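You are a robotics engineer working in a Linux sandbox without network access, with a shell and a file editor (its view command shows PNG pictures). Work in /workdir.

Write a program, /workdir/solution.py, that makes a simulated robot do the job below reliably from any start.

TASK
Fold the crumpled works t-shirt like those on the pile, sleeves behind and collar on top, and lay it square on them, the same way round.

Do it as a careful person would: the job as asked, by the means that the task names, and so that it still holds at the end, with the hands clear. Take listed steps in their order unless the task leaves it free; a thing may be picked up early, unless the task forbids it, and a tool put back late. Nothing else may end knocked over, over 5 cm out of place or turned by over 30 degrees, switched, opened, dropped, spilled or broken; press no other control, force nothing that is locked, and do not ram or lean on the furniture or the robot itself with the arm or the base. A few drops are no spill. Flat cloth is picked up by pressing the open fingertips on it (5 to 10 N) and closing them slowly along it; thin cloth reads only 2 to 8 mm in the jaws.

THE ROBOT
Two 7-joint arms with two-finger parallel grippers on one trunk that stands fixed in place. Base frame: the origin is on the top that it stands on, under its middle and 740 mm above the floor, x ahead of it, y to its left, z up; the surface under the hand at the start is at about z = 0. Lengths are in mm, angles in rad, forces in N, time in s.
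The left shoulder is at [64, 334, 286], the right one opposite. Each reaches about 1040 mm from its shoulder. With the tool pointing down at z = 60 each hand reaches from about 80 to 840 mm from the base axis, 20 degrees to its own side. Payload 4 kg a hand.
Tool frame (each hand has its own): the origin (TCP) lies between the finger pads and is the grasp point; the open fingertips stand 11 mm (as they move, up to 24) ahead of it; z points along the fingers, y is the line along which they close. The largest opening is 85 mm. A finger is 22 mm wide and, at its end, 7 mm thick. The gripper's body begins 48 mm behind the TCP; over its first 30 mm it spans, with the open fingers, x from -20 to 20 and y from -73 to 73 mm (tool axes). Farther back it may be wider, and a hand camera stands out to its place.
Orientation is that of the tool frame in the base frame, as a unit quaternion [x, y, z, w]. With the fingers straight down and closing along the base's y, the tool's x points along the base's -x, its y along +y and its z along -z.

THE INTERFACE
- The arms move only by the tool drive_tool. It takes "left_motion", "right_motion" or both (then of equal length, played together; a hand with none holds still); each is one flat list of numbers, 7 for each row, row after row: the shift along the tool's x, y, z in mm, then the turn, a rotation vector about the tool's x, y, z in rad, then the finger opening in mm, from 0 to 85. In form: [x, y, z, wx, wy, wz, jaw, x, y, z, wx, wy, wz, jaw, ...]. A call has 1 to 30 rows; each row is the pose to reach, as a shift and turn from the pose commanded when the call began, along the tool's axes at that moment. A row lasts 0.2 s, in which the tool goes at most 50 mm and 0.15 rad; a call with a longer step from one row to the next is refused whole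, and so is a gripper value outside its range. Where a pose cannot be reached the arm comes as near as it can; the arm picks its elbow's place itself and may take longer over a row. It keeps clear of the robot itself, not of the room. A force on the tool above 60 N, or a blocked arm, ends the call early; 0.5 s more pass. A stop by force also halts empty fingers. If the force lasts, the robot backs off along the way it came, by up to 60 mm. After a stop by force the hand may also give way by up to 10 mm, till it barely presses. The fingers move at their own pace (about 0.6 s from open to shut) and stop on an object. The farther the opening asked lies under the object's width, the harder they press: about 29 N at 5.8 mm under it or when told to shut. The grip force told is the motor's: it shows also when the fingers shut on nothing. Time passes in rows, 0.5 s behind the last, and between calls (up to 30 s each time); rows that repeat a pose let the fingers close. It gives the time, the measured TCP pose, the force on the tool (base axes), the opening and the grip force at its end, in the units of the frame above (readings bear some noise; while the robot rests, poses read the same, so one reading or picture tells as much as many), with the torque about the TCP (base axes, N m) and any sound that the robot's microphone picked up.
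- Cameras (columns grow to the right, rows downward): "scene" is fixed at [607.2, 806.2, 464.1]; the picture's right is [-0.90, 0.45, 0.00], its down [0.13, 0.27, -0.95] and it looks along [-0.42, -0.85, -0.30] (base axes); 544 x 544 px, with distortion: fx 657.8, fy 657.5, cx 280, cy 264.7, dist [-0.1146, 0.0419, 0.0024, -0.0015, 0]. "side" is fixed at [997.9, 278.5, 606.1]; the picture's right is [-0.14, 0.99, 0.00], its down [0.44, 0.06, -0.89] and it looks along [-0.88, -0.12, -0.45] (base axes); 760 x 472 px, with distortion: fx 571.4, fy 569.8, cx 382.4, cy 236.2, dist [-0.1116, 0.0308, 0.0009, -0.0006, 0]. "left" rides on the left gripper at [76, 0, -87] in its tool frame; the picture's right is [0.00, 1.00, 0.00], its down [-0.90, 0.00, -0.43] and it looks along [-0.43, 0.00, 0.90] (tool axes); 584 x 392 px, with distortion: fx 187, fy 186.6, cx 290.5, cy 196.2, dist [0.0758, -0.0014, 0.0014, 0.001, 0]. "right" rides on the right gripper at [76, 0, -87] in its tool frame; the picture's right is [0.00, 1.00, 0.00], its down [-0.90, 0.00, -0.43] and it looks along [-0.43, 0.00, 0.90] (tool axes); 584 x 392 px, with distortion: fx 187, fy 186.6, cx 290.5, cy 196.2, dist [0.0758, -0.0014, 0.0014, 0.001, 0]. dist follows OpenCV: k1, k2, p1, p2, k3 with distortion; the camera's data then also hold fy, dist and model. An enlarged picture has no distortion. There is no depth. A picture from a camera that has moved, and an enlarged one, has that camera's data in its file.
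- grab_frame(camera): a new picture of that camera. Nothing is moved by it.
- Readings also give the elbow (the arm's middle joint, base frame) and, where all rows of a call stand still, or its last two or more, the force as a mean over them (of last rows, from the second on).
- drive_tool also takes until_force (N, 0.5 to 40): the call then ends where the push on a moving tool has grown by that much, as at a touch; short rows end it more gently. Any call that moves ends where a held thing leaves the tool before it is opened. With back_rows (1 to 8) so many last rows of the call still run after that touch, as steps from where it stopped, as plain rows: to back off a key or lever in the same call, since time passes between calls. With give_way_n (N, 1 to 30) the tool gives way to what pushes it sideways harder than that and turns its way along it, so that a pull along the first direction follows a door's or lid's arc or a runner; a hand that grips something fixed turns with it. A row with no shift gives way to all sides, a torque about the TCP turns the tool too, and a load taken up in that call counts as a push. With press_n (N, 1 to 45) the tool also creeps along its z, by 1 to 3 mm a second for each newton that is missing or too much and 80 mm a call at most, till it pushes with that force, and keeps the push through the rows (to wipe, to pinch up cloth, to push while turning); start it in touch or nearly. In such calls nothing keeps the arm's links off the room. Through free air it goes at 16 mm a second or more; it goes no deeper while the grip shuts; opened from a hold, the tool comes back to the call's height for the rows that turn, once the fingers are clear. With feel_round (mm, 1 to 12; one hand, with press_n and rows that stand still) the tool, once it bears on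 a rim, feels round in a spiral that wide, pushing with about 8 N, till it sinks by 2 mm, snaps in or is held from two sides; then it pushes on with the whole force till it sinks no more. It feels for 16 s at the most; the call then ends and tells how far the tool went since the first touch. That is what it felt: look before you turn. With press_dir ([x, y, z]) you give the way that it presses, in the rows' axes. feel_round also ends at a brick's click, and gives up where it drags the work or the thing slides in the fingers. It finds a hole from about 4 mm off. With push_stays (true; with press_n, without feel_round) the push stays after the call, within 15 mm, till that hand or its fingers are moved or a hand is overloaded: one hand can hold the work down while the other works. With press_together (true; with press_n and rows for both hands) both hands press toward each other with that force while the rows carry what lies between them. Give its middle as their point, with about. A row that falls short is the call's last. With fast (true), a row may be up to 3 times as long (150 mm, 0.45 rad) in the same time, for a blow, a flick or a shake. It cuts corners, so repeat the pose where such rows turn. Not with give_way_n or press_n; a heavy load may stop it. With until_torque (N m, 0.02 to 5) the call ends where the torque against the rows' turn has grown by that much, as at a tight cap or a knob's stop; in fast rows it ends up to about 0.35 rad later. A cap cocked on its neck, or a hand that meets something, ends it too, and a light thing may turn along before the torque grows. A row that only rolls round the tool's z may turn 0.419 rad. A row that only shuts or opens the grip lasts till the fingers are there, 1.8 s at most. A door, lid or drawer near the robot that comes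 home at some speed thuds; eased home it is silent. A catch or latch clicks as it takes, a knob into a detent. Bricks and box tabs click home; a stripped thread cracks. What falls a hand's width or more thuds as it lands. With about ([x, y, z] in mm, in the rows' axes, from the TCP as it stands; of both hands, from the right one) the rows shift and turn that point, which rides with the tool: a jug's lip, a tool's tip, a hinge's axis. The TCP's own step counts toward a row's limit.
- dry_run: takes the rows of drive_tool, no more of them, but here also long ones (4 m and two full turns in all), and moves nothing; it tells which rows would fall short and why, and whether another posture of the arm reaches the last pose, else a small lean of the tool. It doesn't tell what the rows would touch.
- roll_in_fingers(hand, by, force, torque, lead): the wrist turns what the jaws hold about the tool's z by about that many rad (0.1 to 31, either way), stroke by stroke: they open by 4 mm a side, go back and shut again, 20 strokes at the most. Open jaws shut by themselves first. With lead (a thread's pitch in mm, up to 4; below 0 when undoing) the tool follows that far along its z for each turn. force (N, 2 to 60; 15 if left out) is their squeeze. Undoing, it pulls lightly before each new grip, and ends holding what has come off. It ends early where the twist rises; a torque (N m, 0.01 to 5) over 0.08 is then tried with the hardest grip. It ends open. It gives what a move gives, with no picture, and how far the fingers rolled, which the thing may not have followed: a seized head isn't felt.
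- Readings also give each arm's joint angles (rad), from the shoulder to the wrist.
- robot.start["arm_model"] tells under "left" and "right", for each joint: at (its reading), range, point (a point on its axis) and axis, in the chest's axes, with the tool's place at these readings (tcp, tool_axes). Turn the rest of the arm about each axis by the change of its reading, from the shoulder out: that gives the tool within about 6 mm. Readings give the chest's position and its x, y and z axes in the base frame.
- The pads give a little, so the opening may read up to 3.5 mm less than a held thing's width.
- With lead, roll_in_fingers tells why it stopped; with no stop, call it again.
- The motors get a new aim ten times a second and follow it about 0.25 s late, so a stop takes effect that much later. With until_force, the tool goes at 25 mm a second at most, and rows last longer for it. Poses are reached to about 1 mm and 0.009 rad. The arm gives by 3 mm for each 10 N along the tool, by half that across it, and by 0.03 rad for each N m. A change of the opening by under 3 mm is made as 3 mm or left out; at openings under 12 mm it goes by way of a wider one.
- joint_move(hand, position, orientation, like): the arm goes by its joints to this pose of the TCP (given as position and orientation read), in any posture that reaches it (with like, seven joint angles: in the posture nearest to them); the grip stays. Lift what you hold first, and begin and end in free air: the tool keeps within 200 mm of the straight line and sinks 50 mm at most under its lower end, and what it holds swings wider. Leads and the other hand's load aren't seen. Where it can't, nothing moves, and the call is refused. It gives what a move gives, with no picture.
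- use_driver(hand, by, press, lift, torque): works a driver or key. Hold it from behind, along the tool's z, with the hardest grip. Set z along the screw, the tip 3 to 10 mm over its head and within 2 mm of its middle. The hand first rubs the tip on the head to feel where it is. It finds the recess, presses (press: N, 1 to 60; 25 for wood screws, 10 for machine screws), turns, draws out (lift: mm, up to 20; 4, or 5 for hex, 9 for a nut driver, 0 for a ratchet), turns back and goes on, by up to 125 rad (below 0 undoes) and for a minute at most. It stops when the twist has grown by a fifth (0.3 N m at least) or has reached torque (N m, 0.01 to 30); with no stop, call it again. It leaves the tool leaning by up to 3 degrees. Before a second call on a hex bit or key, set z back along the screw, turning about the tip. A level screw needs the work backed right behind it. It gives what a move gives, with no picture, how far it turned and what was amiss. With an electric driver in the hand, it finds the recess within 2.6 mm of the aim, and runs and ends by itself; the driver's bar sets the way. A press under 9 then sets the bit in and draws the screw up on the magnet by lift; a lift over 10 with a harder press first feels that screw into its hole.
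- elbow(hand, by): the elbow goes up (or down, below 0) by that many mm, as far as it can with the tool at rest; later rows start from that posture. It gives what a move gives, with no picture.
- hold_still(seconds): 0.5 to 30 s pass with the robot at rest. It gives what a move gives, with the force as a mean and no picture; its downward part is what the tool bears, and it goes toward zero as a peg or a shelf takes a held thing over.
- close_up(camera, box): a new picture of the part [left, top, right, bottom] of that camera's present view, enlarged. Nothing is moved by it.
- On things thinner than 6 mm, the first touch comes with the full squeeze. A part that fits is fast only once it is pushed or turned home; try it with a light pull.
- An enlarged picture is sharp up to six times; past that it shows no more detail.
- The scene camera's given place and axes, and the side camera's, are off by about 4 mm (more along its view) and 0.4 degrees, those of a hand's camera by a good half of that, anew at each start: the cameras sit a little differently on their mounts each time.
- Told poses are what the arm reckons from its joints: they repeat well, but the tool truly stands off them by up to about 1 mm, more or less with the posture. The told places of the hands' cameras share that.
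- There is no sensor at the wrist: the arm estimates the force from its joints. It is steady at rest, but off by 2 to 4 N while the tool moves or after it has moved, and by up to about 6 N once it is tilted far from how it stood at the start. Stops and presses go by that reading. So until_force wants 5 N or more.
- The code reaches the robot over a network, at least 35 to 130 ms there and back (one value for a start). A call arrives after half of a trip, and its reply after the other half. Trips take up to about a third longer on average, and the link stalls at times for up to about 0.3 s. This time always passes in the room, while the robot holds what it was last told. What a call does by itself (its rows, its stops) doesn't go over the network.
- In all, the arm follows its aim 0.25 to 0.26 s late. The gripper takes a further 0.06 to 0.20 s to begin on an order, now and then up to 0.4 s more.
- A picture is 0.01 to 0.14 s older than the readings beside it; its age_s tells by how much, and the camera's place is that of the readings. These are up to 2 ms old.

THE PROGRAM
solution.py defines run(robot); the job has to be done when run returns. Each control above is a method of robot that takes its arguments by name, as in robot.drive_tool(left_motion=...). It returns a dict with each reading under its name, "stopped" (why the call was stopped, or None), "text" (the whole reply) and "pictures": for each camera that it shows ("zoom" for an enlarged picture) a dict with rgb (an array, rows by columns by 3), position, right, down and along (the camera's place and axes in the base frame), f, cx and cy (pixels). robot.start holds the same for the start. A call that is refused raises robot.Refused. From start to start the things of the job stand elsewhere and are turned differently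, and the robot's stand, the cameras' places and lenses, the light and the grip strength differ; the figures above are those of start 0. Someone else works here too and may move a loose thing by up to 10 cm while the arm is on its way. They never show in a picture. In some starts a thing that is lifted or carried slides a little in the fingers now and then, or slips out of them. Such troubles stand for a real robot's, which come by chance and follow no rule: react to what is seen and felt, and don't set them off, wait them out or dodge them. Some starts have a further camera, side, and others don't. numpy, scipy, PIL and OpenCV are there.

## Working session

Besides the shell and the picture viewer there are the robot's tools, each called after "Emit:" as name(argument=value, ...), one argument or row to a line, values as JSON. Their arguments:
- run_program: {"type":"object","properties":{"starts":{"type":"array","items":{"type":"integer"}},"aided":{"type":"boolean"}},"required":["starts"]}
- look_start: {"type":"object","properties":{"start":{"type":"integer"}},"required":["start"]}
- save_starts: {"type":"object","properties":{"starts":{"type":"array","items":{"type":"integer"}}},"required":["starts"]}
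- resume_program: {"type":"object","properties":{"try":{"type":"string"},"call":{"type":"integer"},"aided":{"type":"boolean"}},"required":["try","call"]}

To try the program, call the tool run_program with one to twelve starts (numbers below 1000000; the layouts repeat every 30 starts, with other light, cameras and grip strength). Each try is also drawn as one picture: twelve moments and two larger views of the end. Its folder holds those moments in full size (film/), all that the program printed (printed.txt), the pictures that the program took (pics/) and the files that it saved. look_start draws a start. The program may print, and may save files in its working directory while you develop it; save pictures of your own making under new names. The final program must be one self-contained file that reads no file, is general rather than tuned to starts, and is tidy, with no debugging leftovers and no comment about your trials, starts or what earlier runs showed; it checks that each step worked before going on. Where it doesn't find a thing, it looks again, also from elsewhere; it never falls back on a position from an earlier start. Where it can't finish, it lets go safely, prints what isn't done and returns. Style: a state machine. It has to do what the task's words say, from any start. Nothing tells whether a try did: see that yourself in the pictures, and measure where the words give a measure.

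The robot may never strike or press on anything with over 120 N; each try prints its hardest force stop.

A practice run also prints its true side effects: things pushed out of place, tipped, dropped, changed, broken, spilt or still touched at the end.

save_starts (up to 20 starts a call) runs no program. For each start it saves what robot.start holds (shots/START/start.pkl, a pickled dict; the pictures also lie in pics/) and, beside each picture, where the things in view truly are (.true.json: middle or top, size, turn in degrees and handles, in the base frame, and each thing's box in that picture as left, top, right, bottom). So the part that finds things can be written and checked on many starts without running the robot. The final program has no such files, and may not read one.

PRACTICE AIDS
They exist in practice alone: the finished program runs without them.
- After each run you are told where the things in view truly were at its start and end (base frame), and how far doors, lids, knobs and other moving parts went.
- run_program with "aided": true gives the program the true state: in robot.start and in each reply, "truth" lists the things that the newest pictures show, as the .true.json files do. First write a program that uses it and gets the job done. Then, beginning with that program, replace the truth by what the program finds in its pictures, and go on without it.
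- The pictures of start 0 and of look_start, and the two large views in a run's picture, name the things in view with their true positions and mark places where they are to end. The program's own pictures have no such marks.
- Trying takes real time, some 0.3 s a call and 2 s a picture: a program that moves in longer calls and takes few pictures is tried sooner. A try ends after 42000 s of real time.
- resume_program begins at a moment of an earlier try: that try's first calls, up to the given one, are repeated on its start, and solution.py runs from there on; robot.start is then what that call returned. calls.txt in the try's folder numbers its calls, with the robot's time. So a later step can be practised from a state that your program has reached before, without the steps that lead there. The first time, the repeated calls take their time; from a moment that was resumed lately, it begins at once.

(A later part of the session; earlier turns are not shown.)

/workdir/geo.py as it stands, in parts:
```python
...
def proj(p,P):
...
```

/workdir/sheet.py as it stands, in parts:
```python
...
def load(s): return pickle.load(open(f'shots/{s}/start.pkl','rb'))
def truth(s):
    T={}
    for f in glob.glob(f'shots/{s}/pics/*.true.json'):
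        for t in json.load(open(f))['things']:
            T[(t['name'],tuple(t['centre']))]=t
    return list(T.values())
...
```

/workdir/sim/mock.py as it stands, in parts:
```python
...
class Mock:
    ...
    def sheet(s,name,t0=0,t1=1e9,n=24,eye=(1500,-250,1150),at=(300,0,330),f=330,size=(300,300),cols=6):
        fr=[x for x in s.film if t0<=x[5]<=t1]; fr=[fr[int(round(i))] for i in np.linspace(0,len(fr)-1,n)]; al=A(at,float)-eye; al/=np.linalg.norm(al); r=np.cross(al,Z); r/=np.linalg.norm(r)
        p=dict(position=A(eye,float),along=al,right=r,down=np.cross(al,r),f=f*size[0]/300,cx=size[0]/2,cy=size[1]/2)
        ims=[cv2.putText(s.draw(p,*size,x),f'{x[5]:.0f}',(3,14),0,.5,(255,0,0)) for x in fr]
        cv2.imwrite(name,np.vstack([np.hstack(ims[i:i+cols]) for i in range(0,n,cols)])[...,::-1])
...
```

View /workdir/start0/pics/000_side.png

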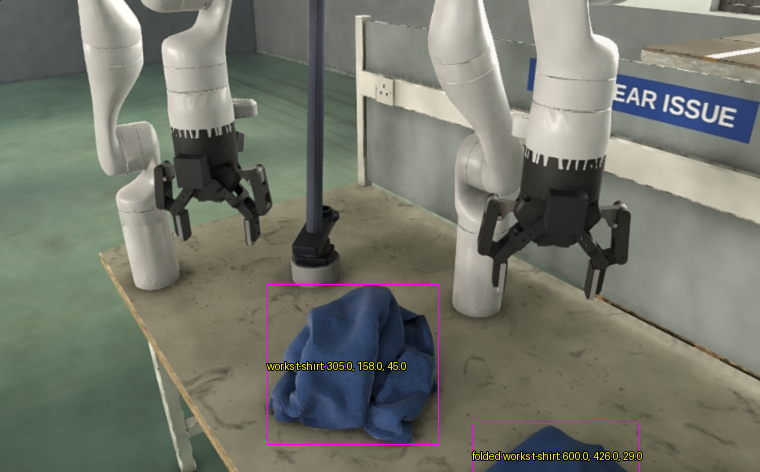

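```bash
cd /workdir; ls runs/*/; cat geo.py sheet.py lay.py; cat src/e2.py; python3 -c "
import sheet,json
for s in (0,1,10): print(json.dumps(sheet.truth(s)))
"
```

```text
runs/002_start1/:
pics

runs/004_start0/:
calls.txt
film
film.png
pics
printed.txt
solution.py

runs/005_start0/:
calls.txt
film
film.png
pics
printed.txt
solution.py

runs/005_start1/:
calls.txt
film
film.png
pics
printed.txt
solution.py

runs/005_start10/:
calls.txt
film
film.png
pics
printed.txt
solution.py

runs/005_start16/:
calls.txt
film
film.png
pics
printed.txt
solution.py

runs/005_start17/:
calls.txt
film
film.png
pics
printed.txt
solution.py

runs/005_start20/:
calls.txt
film
film.png
pics
printed.txt
solution.py

runs/005_start22/:
calls.txt
film
film.png
pics
printed.txt
solution.py

runs/005_start25/:
calls.txt
film
film.png
pics
printed.txt
solution.py

runs/005_start26/:
calls.txt
film
film.png
pics
printed.txt
solution.py

runs/005_start29/:
calls.txt
film
film.png
pics
printed.txt
solution.py

runs/005_start3/:
calls.txt
film
film.png
pics
printed.txt
solution.py

runs/005_start7/:
calls.txt
film
film.png
pics
printed.txt
solution.py
import numpy as np,cv2
def proj(p,P):
    P=np.asarray(P,float); d=P-np.asarray(p['position'])
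    z=d@np.asarray(p['along']); zz=np.where(z>1e-6,z,1e-6)
    x=d@np.asarray(p['right'])/zz; y=d@np.asarray(p['down'])/zz
    k=p.get('dist'); r2=x*x+y*y
    if k is not None:
        k1,k2,p1,p2,k3=k; rad=1+k1*r2+k2*r2*r2+k3*r2**3
        x,y=x*rad+2*p1*x*y+p2*(r2+2*x*x), y*rad+p1*(r2+2*y*y)+2*p2*x*y
    u=p['f']*x+p['cx']; v=p.get('fy',p['f'])*y+p['cy']
    ok=(z>1)&(r2<(6 if p['f']<300 else 1.2))
    return np.stack([u,v],-1),ok
def ortho(p,x0,x1,y0,y1,s,z=0):
    # image: up = +x, left = +y
    X,Y=np.meshgrid(np.arange(x1,x0,-s),np.arange(y1,y0,-s),indexing='ij')
    uv,ok=proj(p,np.stack([X,Y,np.full(X.shape,z)],-1))
    uv[~ok]=-1
    return cv2.remap(p['rgb'],uv[...,0].astype('f4'),uv[...,1].astype('f4'),cv2.INTER_LINEAR)
import pickle,json,numpy as np,cv2,sys,glob
def load(s): return pickle.load(open(f'shots/{s}/start.pkl','rb'))
def truth(s):
    T={}
    for f in glob.glob(f'shots/{s}/pics/*.true.json'):
        for t in json.load(open(f))['things']:
            T[(t['name'],tuple(t['centre']))]=t
    return list(T.values())
if __name__=='__main__':
  for g in range(5):
    rows=[]
    for s in range(g*6,g*6+6):
        d=load(s); ims=[]
        for c in ['scene','side','right','left']:
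            if c in d['pictures']:
                im=d['pictures'][c]['rgb']; 
            else: im=np.zeros((472,760,3),np.uint8)
            W={'scene':300,'side':440,'right':440,'left':440}[c]
            ims.append(cv2.resize(im,(W,295),interpolation=cv2.INTER_AREA))
        r=np.hstack(ims); cv2.putText(r,str(s),(5,25),0,1,(255,0,0),2); rows.append(r)
    cv2.imwrite(f'v/sheet{g}.png',np.vstack(rows)[...,::-1])
  for s in range(30):
    d=load(s)
    print(s,list(d['pictures']),d['left_position'],d['right_position'],d['pictures']['scene']['position'], d['pictures']['side']['position'] if 'side' in d['pictures'] else '')
    for t in truth(s): print('    ',t['name'],t['centre'],t.get('size',''),t.get('yaw',''),t.get('top_z',''),t.get('lies_open',''))
from sheet import *; from geo import *
def frame(s):
    # bench frame: origin under top pile centre; u along the bench (to the pile's end), v toward back panel
    T=[t for t in truth(s) if t['name'].startswith('folded') and t['centre'][2]>20]
    if not T: return None
    t=T[0]; a=np.radians(t['yaw']-1)
    return np.array(t['centre'][:2]),a
if __name__=='__main__':
  acc=[]
  for s in range(30):
    f=frame(s)
    if f is None: continue
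    o,a=f; U=np.array([np.cos(a),np.sin(a)]); V=np.array([-U[1],U[0]])
    tb=lambda p:np.round([(np.array(p[:2])-o)@U,(np.array(p[:2])-o)@V])
    sh=[t for t in truth(s) if t['name']=='works t-shirt'][0]
    oc=np.array(sh['own_corners']); d=oc[3]-oc[0]
    print(s,'heading',round(-np.degrees(a)),'robot',tb([0,0]),'L',tb([60,330]),'R',tb([60,-330]),'heap',tb(sh['centre']),np.round(np.degrees(np.arctan2(d[1],d[0])-a)))
    dd=load(s)
    X,Y=np.meshgrid(np.arange(-1500,600,2.),np.arange(900,-500,-2.))
    P=np.concatenate([o+X[...,None]*U+Y[...,None]*V,np.zeros(X.shape+(1,))],-1)
    for c in ['side','scene','left','right']:
        p=dd['pictures'][c]; uv,ok=proj(p,P); uv[~ok]=-10
        im=cv2.remap(p['rgb'],uv[...,0].astype('f4'),uv[...,1].astype('f4'),cv2.INTER_LINEAR)
        if c in('side','scene'): acc.append(im)
  A=np.array(acc); M=A.sum(-1)>0
  out=np.zeros(A.shape[1:],np.uint8)
  for r in range(0,A.shape[1],50):
    B=A[:,r:r+50].astype('f4'); B[~M[:,r:r+50]]=np.nan
    out[r:r+50]=np.nan_to_num(np.nanmedian(B,0))
  for x in range(-1500,600,100):
      cv2.line(out,((x+1500)//2,0),((x+1500)//2,10),(255,0,0)); cv2.putText(out,str(x),((x+1500)//2-15,22),0,.35,(255,0,0))
  for y in range(-500,900,100):
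      cv2.line(out,(0,(900-y)//2),(10,(900-y)//2),(255,0,0)); cv2.putText(out,str(y),(12,(900-y)//2+4),0,.35,(255,0,0))
  cv2.imwrite('v/a.png',out[...,::-1])
def run(robot):
    b=Bot(robot); print('wall',time.time()%100000)
    key=round(robot.start['left_position'][0]*10)
    sh=b.shirt(); c=A(sh['centre']); oc=A(sh['own_corners'])
    mode={4724:'sleeve',4240:'hem',4443:'top',4779:'push',3969:'drag'}.get(key,'look')
    print(mode)
    if mode in('sleeve','hem','top'):
        g={'sleeve':oc[3],'hem':oc[1],'top':c}[mode].copy()
        if mode!='top': d=unit(np.r_[(g-c)[:2],0]); g=g-12*d; az=np.arctan2(d[1],d[0])
        else: az=0.7
        az=(az-.7+np.pi/2)%np.pi-np.pi/2+.7
        b.jm('left',[480,620,450],aim(.3,0))
        b.jm('right',[g[0],g[1],230],aim(az,0)); b.log('above'); b.snap('right'); z=b.zoom('right',[140,0,440,250]); print(z['rgb'].shape,{k:v for k,v in z.items() if k!='rgb'})
        if mode=='top':
            b.go(right=[([g[0],g[1],95],None)],jaw={'right':40}); b.log('down')
            b.grip('right',[0]); b.log('shut')
        else:
            b.go(right=[([g[0],g[1],30],None)],jaw={'right':50}); b.log('down')
            b.go(right=[([g[0],g[1],5],None)],kw=dict(until_force=6)); b.log('touch')
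            b.grip('right',[35,20,0],press_n=7); b.log('shut')
        b.snap('right')
        b.go(right=[([g[0],g[1],350],aim(az,.3)),([480,0,650],aim(.7,1.1)),([620,-40,850],aim(.5,1.57))],
             left=[([480,620,450],aim(.3,0)),([560,600,400],aim(-.3,.6)),([650,500,380],aim(-1.3,1.2))]); b.log('up')
        b.snap('left','right','side')
        b.last=robot.hold_still(seconds=2); b.log('still'); b.snap('left'); b.zoom('left',[100,0,480,300])
        b.last=robot.hold_still(seconds=1); b.log('still')
    elif mode in('push','drag'):
        p=[t for t in b.truth if t['name'].startswith('folded') and t['centre'][2]>20][0]
        o=A(p['centre'],float); o[2]=0; U=unit([1,1,0]); Z=A([0,0,1.])
        def tr():
            b.snap('left'); print([(t['centre'],t['yaw']) for t in b.truth if t['name'].startswith('folded')])
        if mode=='push':
            s=o-175*U; b.jm('left',s+200*Z,aim(np.pi/4,0)); b.go(left=[(s+35*Z,None)],jaw={'left':0}); b.log('beside')
            b.go(left=[(s+35*Z+70*U,None)],kw=dict(until_force=20)); b.log('pushed')
            b.go(left=[(s+35*Z,None),(s+300*Z,None)]); tr()
        else:
            s=o-50*U; b.jm('left',s+200*Z,aim(np.pi/4,0)); b.go(left=[(s+70*Z,None)])
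            b.go(left=[(s+10*Z,None)],kw=dict(until_force=6)); b.log('touch')
            q,_=b.pose('left'); b.go(left=[(q-40*U,None)],step=10,kw=dict(press_n=8)); b.log('dragged')
            b.grip('left',[60,35,20,0],press_n=7); b.log('shut')
            q,_=b.pose('left'); b.go(left=[(q+30*Z,None)]); b.log('lift'); b.snap('side'); b.grip('left',[85]); b.go(left=[(q+250*Z,None)]); tr()
    else:
        for h,sg in(('left',1),('right',-1)):
            b.jm(h,[300,sg*420,560],aim(0,0)); b.log('look')
        b.snap('left','right','scene')
        b.last=robot.hold_still(seconds=10); b.log('still')
    print('wall',time.time()%100000)
[{"name": "works t-shirt", "centre": [305.0, 158.0, 45.0], "corners": [[231.0, 76.0, 1.0], [390.0, 23.0, 2.0], [427.0, 239.0, 1.0], [241.0, 239.0, 90.0]], "top_z": 133.0, "own_corners": [[293.0, 157.0, 55.0], [337.0, 78.0, 2.0], [296.0, 133.0, 1.0], [427.0, 190.0, 1.0]], "lies_open": 0.13, "neck": [343.0, 163.0, 4.0], "box": [-45, -28, 220, 127]}, {"name": "folded works t-shirt", "centre": [600.0, 426.0, 29.0], "size": [286.0, 372.0, 20.0], "yaw": 46.0, "tilt": 0, "foot_top_z": [20.0, 39.0], "box": [212, 108, 409, 286]}, {"name": "folded works t-shirt", "centre": [592.0, 444.0, 9.0], "size": [286.0, 372.0, 20.0], "yaw": 44.0, "tilt": 0, "foot_top_z": [-4.0, 22.0], "box": [218, 109, 393, 216]}]
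[{"name": "works t-shirt", "centre": [355.0, 189.0, 45.0], "corners": [[350.0, 29.0, 2.0], [501.0, 187.0, 1.0], [359.0, 291.0, 86.0], [248.0, 162.0, 1.0]], "top_z": 133.0, "own_corners": [[344.0, 194.0, 55.0], [337.0, 104.0, 2.0], [334.0, 172.0, 1.0], [474.0, 147.0, 1.0]], "lies_open": 0.13, "neck": [390.0, 171.0, 4.0], "box": [-38, 21, 188, 197]}, {"name": "folded works t-shirt", "centre": [671.0, 497.0, 29.0], "size": [286.0, 372.0, 20.0], "yaw": 46.0, "tilt": 0, "foot_top_z": [20.0, 39.0], "box": [214, 191, 370, 324]}, {"name": "folded works t-shirt", "centre": [663.0, 514.0, 9.0], "size": [286.0, 372.0, 20.0], "yaw": 44.0, "tilt": 0, "foot_top_z": [-4.0, 22.0], "box": [224, 187, 362, 259]}]
[{"name": "works t-shirt", "centre": [153.0, -135.0, 45.0], "corners": [[136.0, -26.0, 1.0], [-6.0, -117.0, 2.0], [139.0, -281.0, 1.0], [256.0, -136.0, 90.0]], "top_z": 133.0, "own_corners": [[160.0, -125.0, 55.0], [71.0, -110.0, 1.0], [139.0, -113.0, 1.0], [102.0, -251.0, 1.0]], "lies_open": 0.13, "neck": [133.0, -169.0, 4.0], "box": [172, -5, 250, 14]}, {"name": "folded works t-shirt", "centre": [127.0, -576.0, 29.0], "size": [286.0, 372.0, 20.0], "yaw": -89.0, "tilt": 0, "foot_top_z": [20.0, 39.0], "box": [-45, -28, 23, 45]}, {"name": "folded works t-shirt", "centre": [145.0, -583.0, 9.0], "size": [286.0, 372.0, 20.0], "yaw": -91.0, "tilt": 0, "foot_top_z": [-4.0, 22.0], "box": [-45, -28, 36, 56]}]
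```

View /workdir/runs/005_start0/film.png

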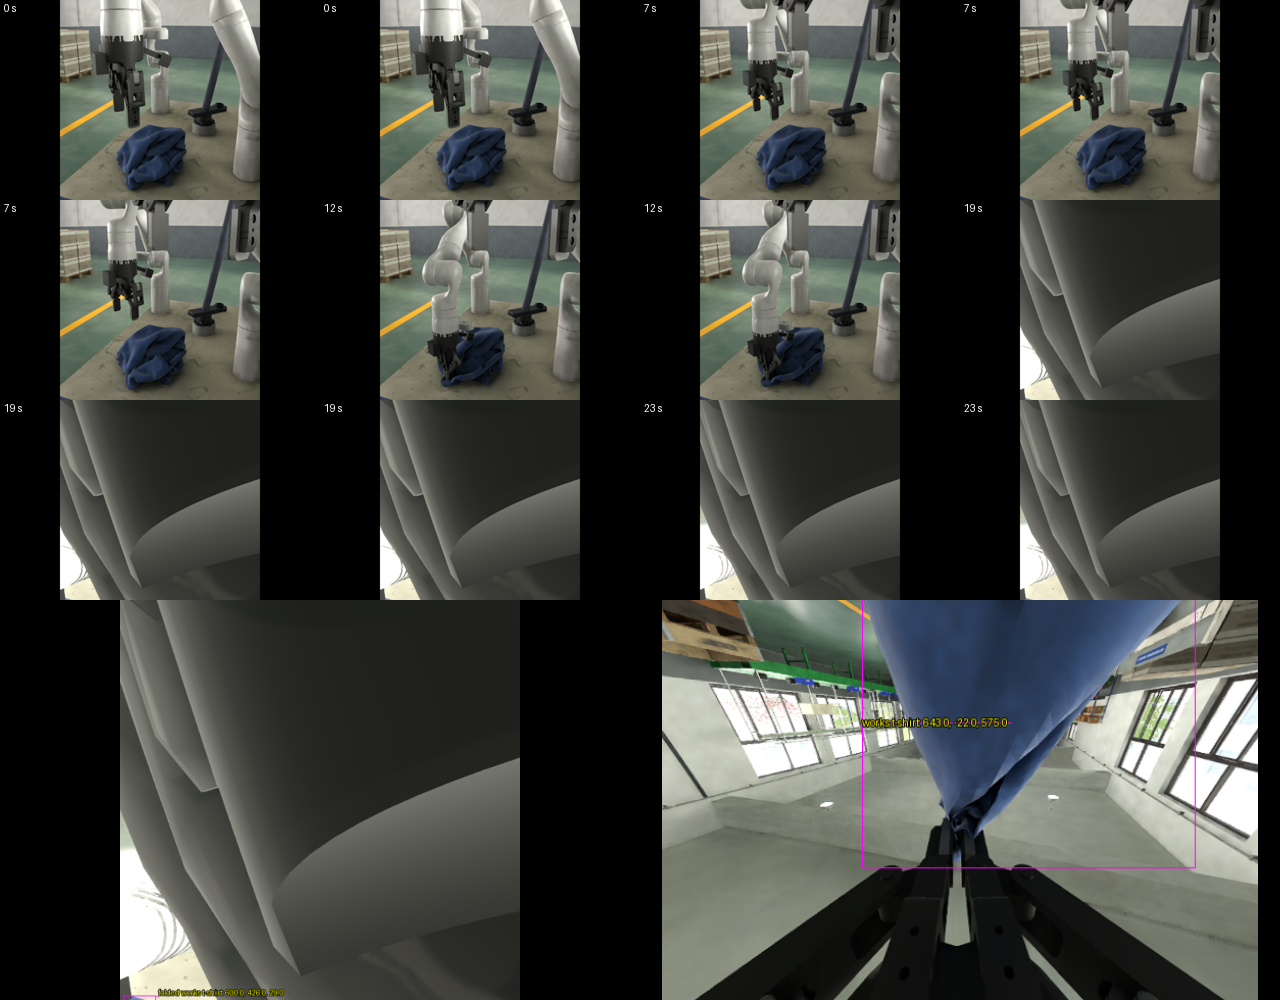

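View /workdir/runs/005_start17/film.png

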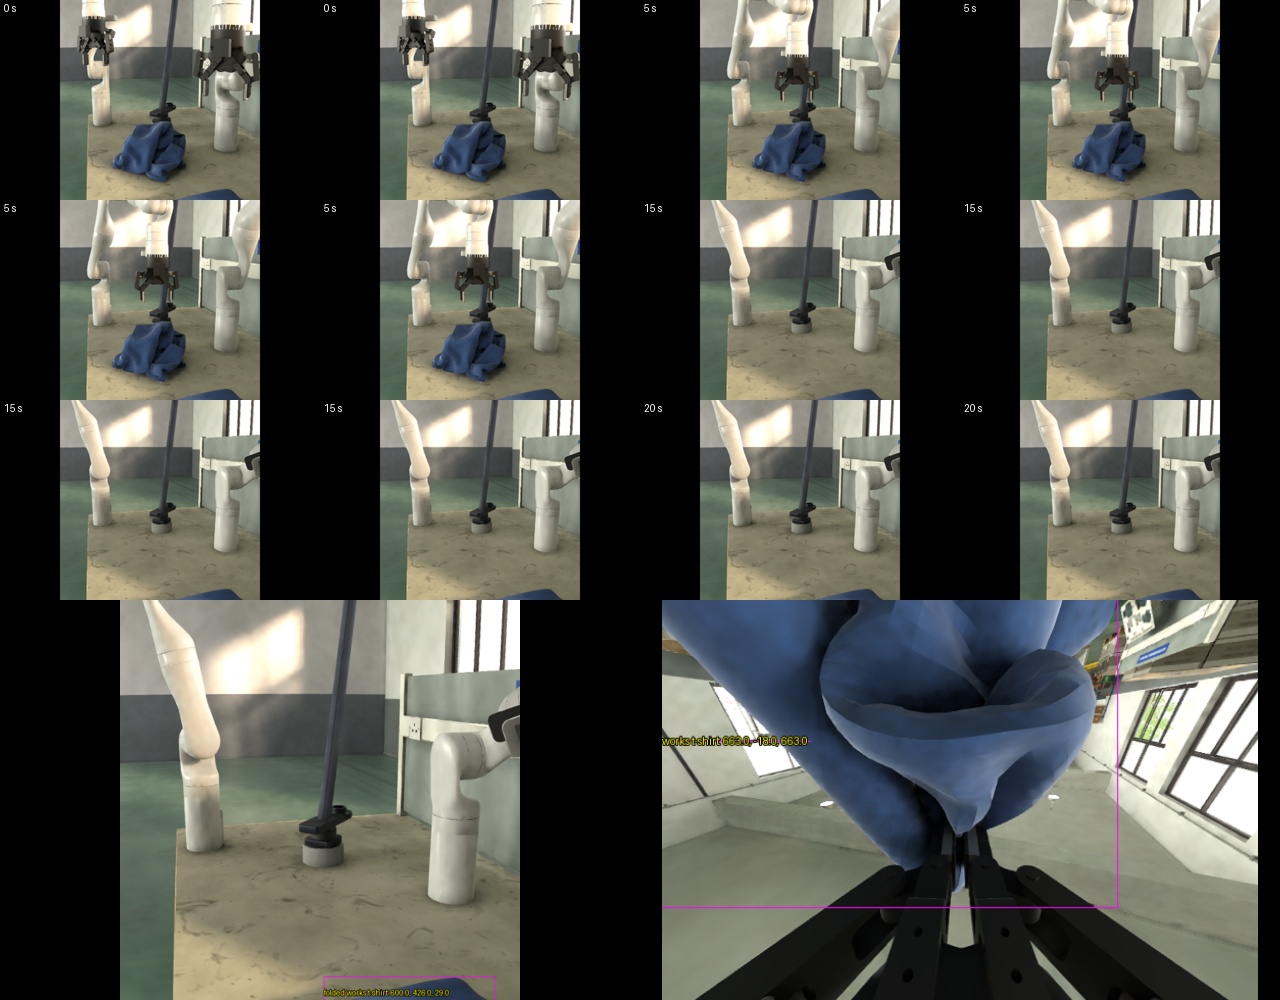

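```bash
cd /workdir
sed -n 20,36p sim/mock.py; cat runs/005_start0/printed.txt | cut -c1-260 | head -60; python3 -c "
import sheet
d=sheet.load(0); print(d['arm_model']['left'])"
```

```text
    V=np.vstack([a+d*x+ring*q for x,q in rs]); i=np.arange(n); j=(i+1)%n
    return V,np.vstack([np.c_[i,j,j+n]+k*n for k in range(len(rs)-1)]+[np.c_[i,j+n,i+n]+k*n for k in range(len(rs)-1)])
def heap(seed,kw):
    f=f'{H}/heap_{seed}_{abs(hash(tuple(map(str,[])))) and ""}{int(sum(np.ravel(np.hstack([np.ravel(v) for v in kw.get("G",GEO).values()]))**2))}_{kw.get("sp",27)}.npy'
    if os.path.exists(f): return np.load(f)
    c=Cloth(**kw); rs=np.random.RandomState(seed); box=A([mkbox((0,0,-50),0,(3000,3000,50),.4)]); c.x[:,2]+=5
    i=rs.randint(c.n) if seed%2 else int(np.argmin(np.linalg.norm(c.uv[:,:2]-[rs.uniform(-200,200),-680],axis=1))); c.im[i]=0
    for k in range(850):
        c.v[i,:3]=[0,0,450] if k<220 else [0,0,0] if k<400 else [150*np.cos(k/25+seed),150*np.sin(k/25+seed),-300]
        if k>400 and c.x[i,2]<130: c.im[i]=1
        c.advance(box,None)
    x=c.x.copy(); x[:,:2]-=x[:,:2].mean(0); np.save(f,x); return x
class Refused(Exception): pass
class Mock:
    Refused=Refused
    def __init__(s,start,seed=0,out='/tmp/mock',aided=False,kw={}):
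        import sheet; os.chdir(H+'/..'); d=sheet.load(start%30); s.out=out; os.makedirs(out,exist_ok=True); s.aided=aided; s.rs=np.random.RandomState(seed+start)
wall 79552.11238074303
sleeve
jm left [-0.61  0.54  0.    0.66  0.    1.94 -2.83] 0.0 [-0.588, 0.538, 0.049, 0.665, -0.024, 1.936, -2.82]
jm right [ 0.97  0.84 -0.    0.81 -0.    1.49  2.43] 0.0 [0.949, 0.845, -0.044, 0.81, 0.03, 1.489, 2.416]
above t=6.9 real=18 L=[479.5, 619.8, 450.1] w=85.3 F=[0.0, 0.6, 0.5] R=[414.8, 187.3, 230.4] w=85.3 F=[0.0, -1.1, 1.0] stop=None
    [[293.0, 157.0, 55.0], [337.0, 78.0, 2.0], [296.0, 133.0, 1.0], [427.0, 190.0, 1.0]] [343.0, 163.0, 4.0] 0.13
(391, 584, 3) {'position': array([341.2, 167.3, 317.4]), 'right': array([-0.2525,  0.9676,  0.0022]), 'down': array([0.8744, 0.2272, 0.4289]), 'along': array([ 0.4145,  0.1102, -0.9034]), 'f': 308.0, 'cx': 293.1, 'cy': 303.2, 'age_s': 0.025}
down t=8.7 real=40 L=[479.5, 619.7, 450.1] w=85.3 F=[0.0, 0.7, 0.4] R=[417.1, 186.7, 30.4] w=50.5 F=[0.6, -0.8, 0.0] stop=None
    [[294.0, 157.0, 54.0], [337.0, 78.0, 1.0], [296.0, 133.0, 1.0], [434.0, 192.0, 5.0]] [343.0, 163.0, 4.0] 0.13
STOP stopped in row 1 (right hand): the force on the tool changed by as much as was asked; the commanded pose now lies on the row's line, as far along as the tool got
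touch t=9.8 real=85 L=[479.5, 619.7, 450.0] w=85.3 F=[-0.1, 0.7, 0.4] R=[416.6, 186.8, 27.0] w=50.5 F=[1.0, 0.6, 3.4] stop=stopped in row 1 (right hand): the force on the tool changed by as much as was asked; the commanded pose now lies on the row's line, as f
    text: stopped in row 1 (right hand): the force on the tool changed by as much as was asked; the commanded pose now lies on the row's line, as far along as the tool got
    [[294.0, 158.0, 54.0], [337.0, 78.0, 1.0], [296.0, 133.0, 1.0], [435.0, 192.0, 4.0]] [343.0, 163.0, 4.0] 0.13
shut t=12.1 real=170 L=[479.5, 619.7, 450.1] w=85.3 F=[0.1, 0.6, 0.4] R=[416.5, 188.2, 28.6] w=4.9 F=[-0.4, 0.0, 7.3] stop=None
    [[296.0, 158.0, 54.0], [337.0, 78.0, 1.0], [296.0, 133.0, 1.0], [434.0, 185.0, 14.0]] [343.0, 163.0, 4.0] 0.13
up t=18.6 real=385 L=[650.0, 500.1, 379.7] w=85.3 F=[-0.1, 1.1, 0.6] R=[620.6, -37.4, 846.0] w=4.3 F=[0.7, 3.5, -2.1] stop=None
    [[646.0, -47.0, 672.0], [677.0, 63.0, 551.0], [737.0, -73.0, 228.0], [636.0, -37.0, 860.0]] [682.0, 38.0, 569.0] 0.08
still t=21.5 real=462 L=[650.0, 500.1, 379.7] w=85.3 F=[-1.0, 1.4, 0.8] R=[619.9, -37.5, 845.4] w=4.3 F=[1.2, 3.3, -1.8] stop=None
    [[642.0, -46.0, 672.0], [658.0, 64.0, 551.0], [722.0, -69.0, 226.0], [635.0, -37.0, 860.0]] [667.0, 39.0, 568.0] 0.08
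still t=23.3 real=505 L=[650.0, 500.0, 379.7] w=85.3 F=[-1.0, 1.5, 0.9] R=[619.9, -37.5, 845.4] w=4.3 F=[1.2, 3.3, -1.8] stop=None
    [[640.0, -46.0, 672.0], [657.0, 65.0, 551.0], [715.0, -67.0, 225.0], [635.0, -37.0, 860.0]] [666.0, 40.0, 568.0] 0.08
wall 80057.03618693352
{'at': [0.71541, 0.45623, 1.2603, 1.59837, -0.43982, 1.40953, -2.55673], 'range': [[-3.05433, 3.05433], [-2.19911, 2.19911], [-3.05433, 3.05433], [0.03491, 2.53073], [-3.05433, 3.05433], [-2.04204, 2.04204], [-3.05433, 3.05433]], 'point': [[60.0, 330.0, -128.3], [63.5, 334.1, 0.0], [137.7, 278.1, 188.9], [210.4, 212.2, 375.1], [384.6, 321.1, 339.2], [471.8, 378.8, 322.3], [472.2, 378.7, 154.9]], 'axis': [[0.0, 0.0, -1.0], [0.656, 0.7548, 0.0], [0.3325, -0.289, 0.8978], [-0.4447, 0.7914, 0.4194], [0.8222, 0.5465, -0.1594], [-0.5537, 0.8327, -0.001], [0.0016, -0.0001, -1.0]], 'slides': [False, False, False, False, False, False, False], 'tcp': [472.4, 378.7, 12.8], 'tool_axes': [[-1.0, -0.002, -0.0016], [-0.002, 1.0, -0.0001], [0.0016, -0.0001, -1.0]]}
```

```bash
cd /workdir; ls runs/005_start7/pics runs/005_start22/pics runs/005_start1/pics; python3 - <<'E'
import sheet,geo,cv2,numpy as np
ims=[]
for s in range(30):
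    d=sheet.load(s); T=[t for t in sheet.truth(s) if t['name'].startswith('folded') and t['centre'][2]>20]
    if not T: continue
    t=T[0]; a=np.radians(t['yaw']); U=np.array([np.cos(a),np.sin(a),0]); V=np.array([-U[1],U[0],0])
    X,Y=np.meshgrid(np.arange(-180,180,1.),np.arange(220,-220,-1.)); P=np.array([*t['centre'][:2],38])+X[...,None]*U+Y[...,None]*V
    for c,p in d['pictures'].items():
        uv,ok=geo.proj(p,P); H,W=p['rgb'].shape[:2]; ok&=(uv[...,0]>0)&(uv[...,0]<W)&(uv[...,1]>0)&(uv[...,1]<H)
        if ok.mean()>.9: uv[~ok]=-9; ims.append((cv2.contourArea(uv[[0,0,-1,-1],[0,-1,-1,0]].astype('f4')),cv2.putText(cv2.remap(p['rgb'],uv[...,0].astype('f4'),uv[...,1].astype('f4'),cv2.INTER_CUBIC),f'{s}{c}',(3,15),0,.5,(255,0,0))))
ims.sort(key=lambda x:-x[0]); print(len(ims)); ims=[i for _,i in ims[:8]]
cv2.imwrite('v/a.png',np.vstack([np.hstack(ims[:4]),np.hstack(ims[4:])])[...,::-1])
E
```

```text
runs/005_start1/pics:
000_left.json
000_left.png
000_right.json
000_right.png
000_scene.json
000_scene.png
000_side.json
000_side.png
009_side.json
009_side.png
012_left.json
012_left.png

runs/005_start22/pics:
000_left.json
000_left.png
000_right.json
000_right.png
000_scene.json
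000_scene.png
000_side.json
000_side.png
003_left.json
003_left.png
004_right.json
004_right.png
005_scene.json
005_scene.png

runs/005_start7/pics:
000_left.json
000_left.png
000_right.json
000_right.png
000_scene.json
000_scene.png
000_side.json
000_side.png
007_left.json
007_left.png
41
```

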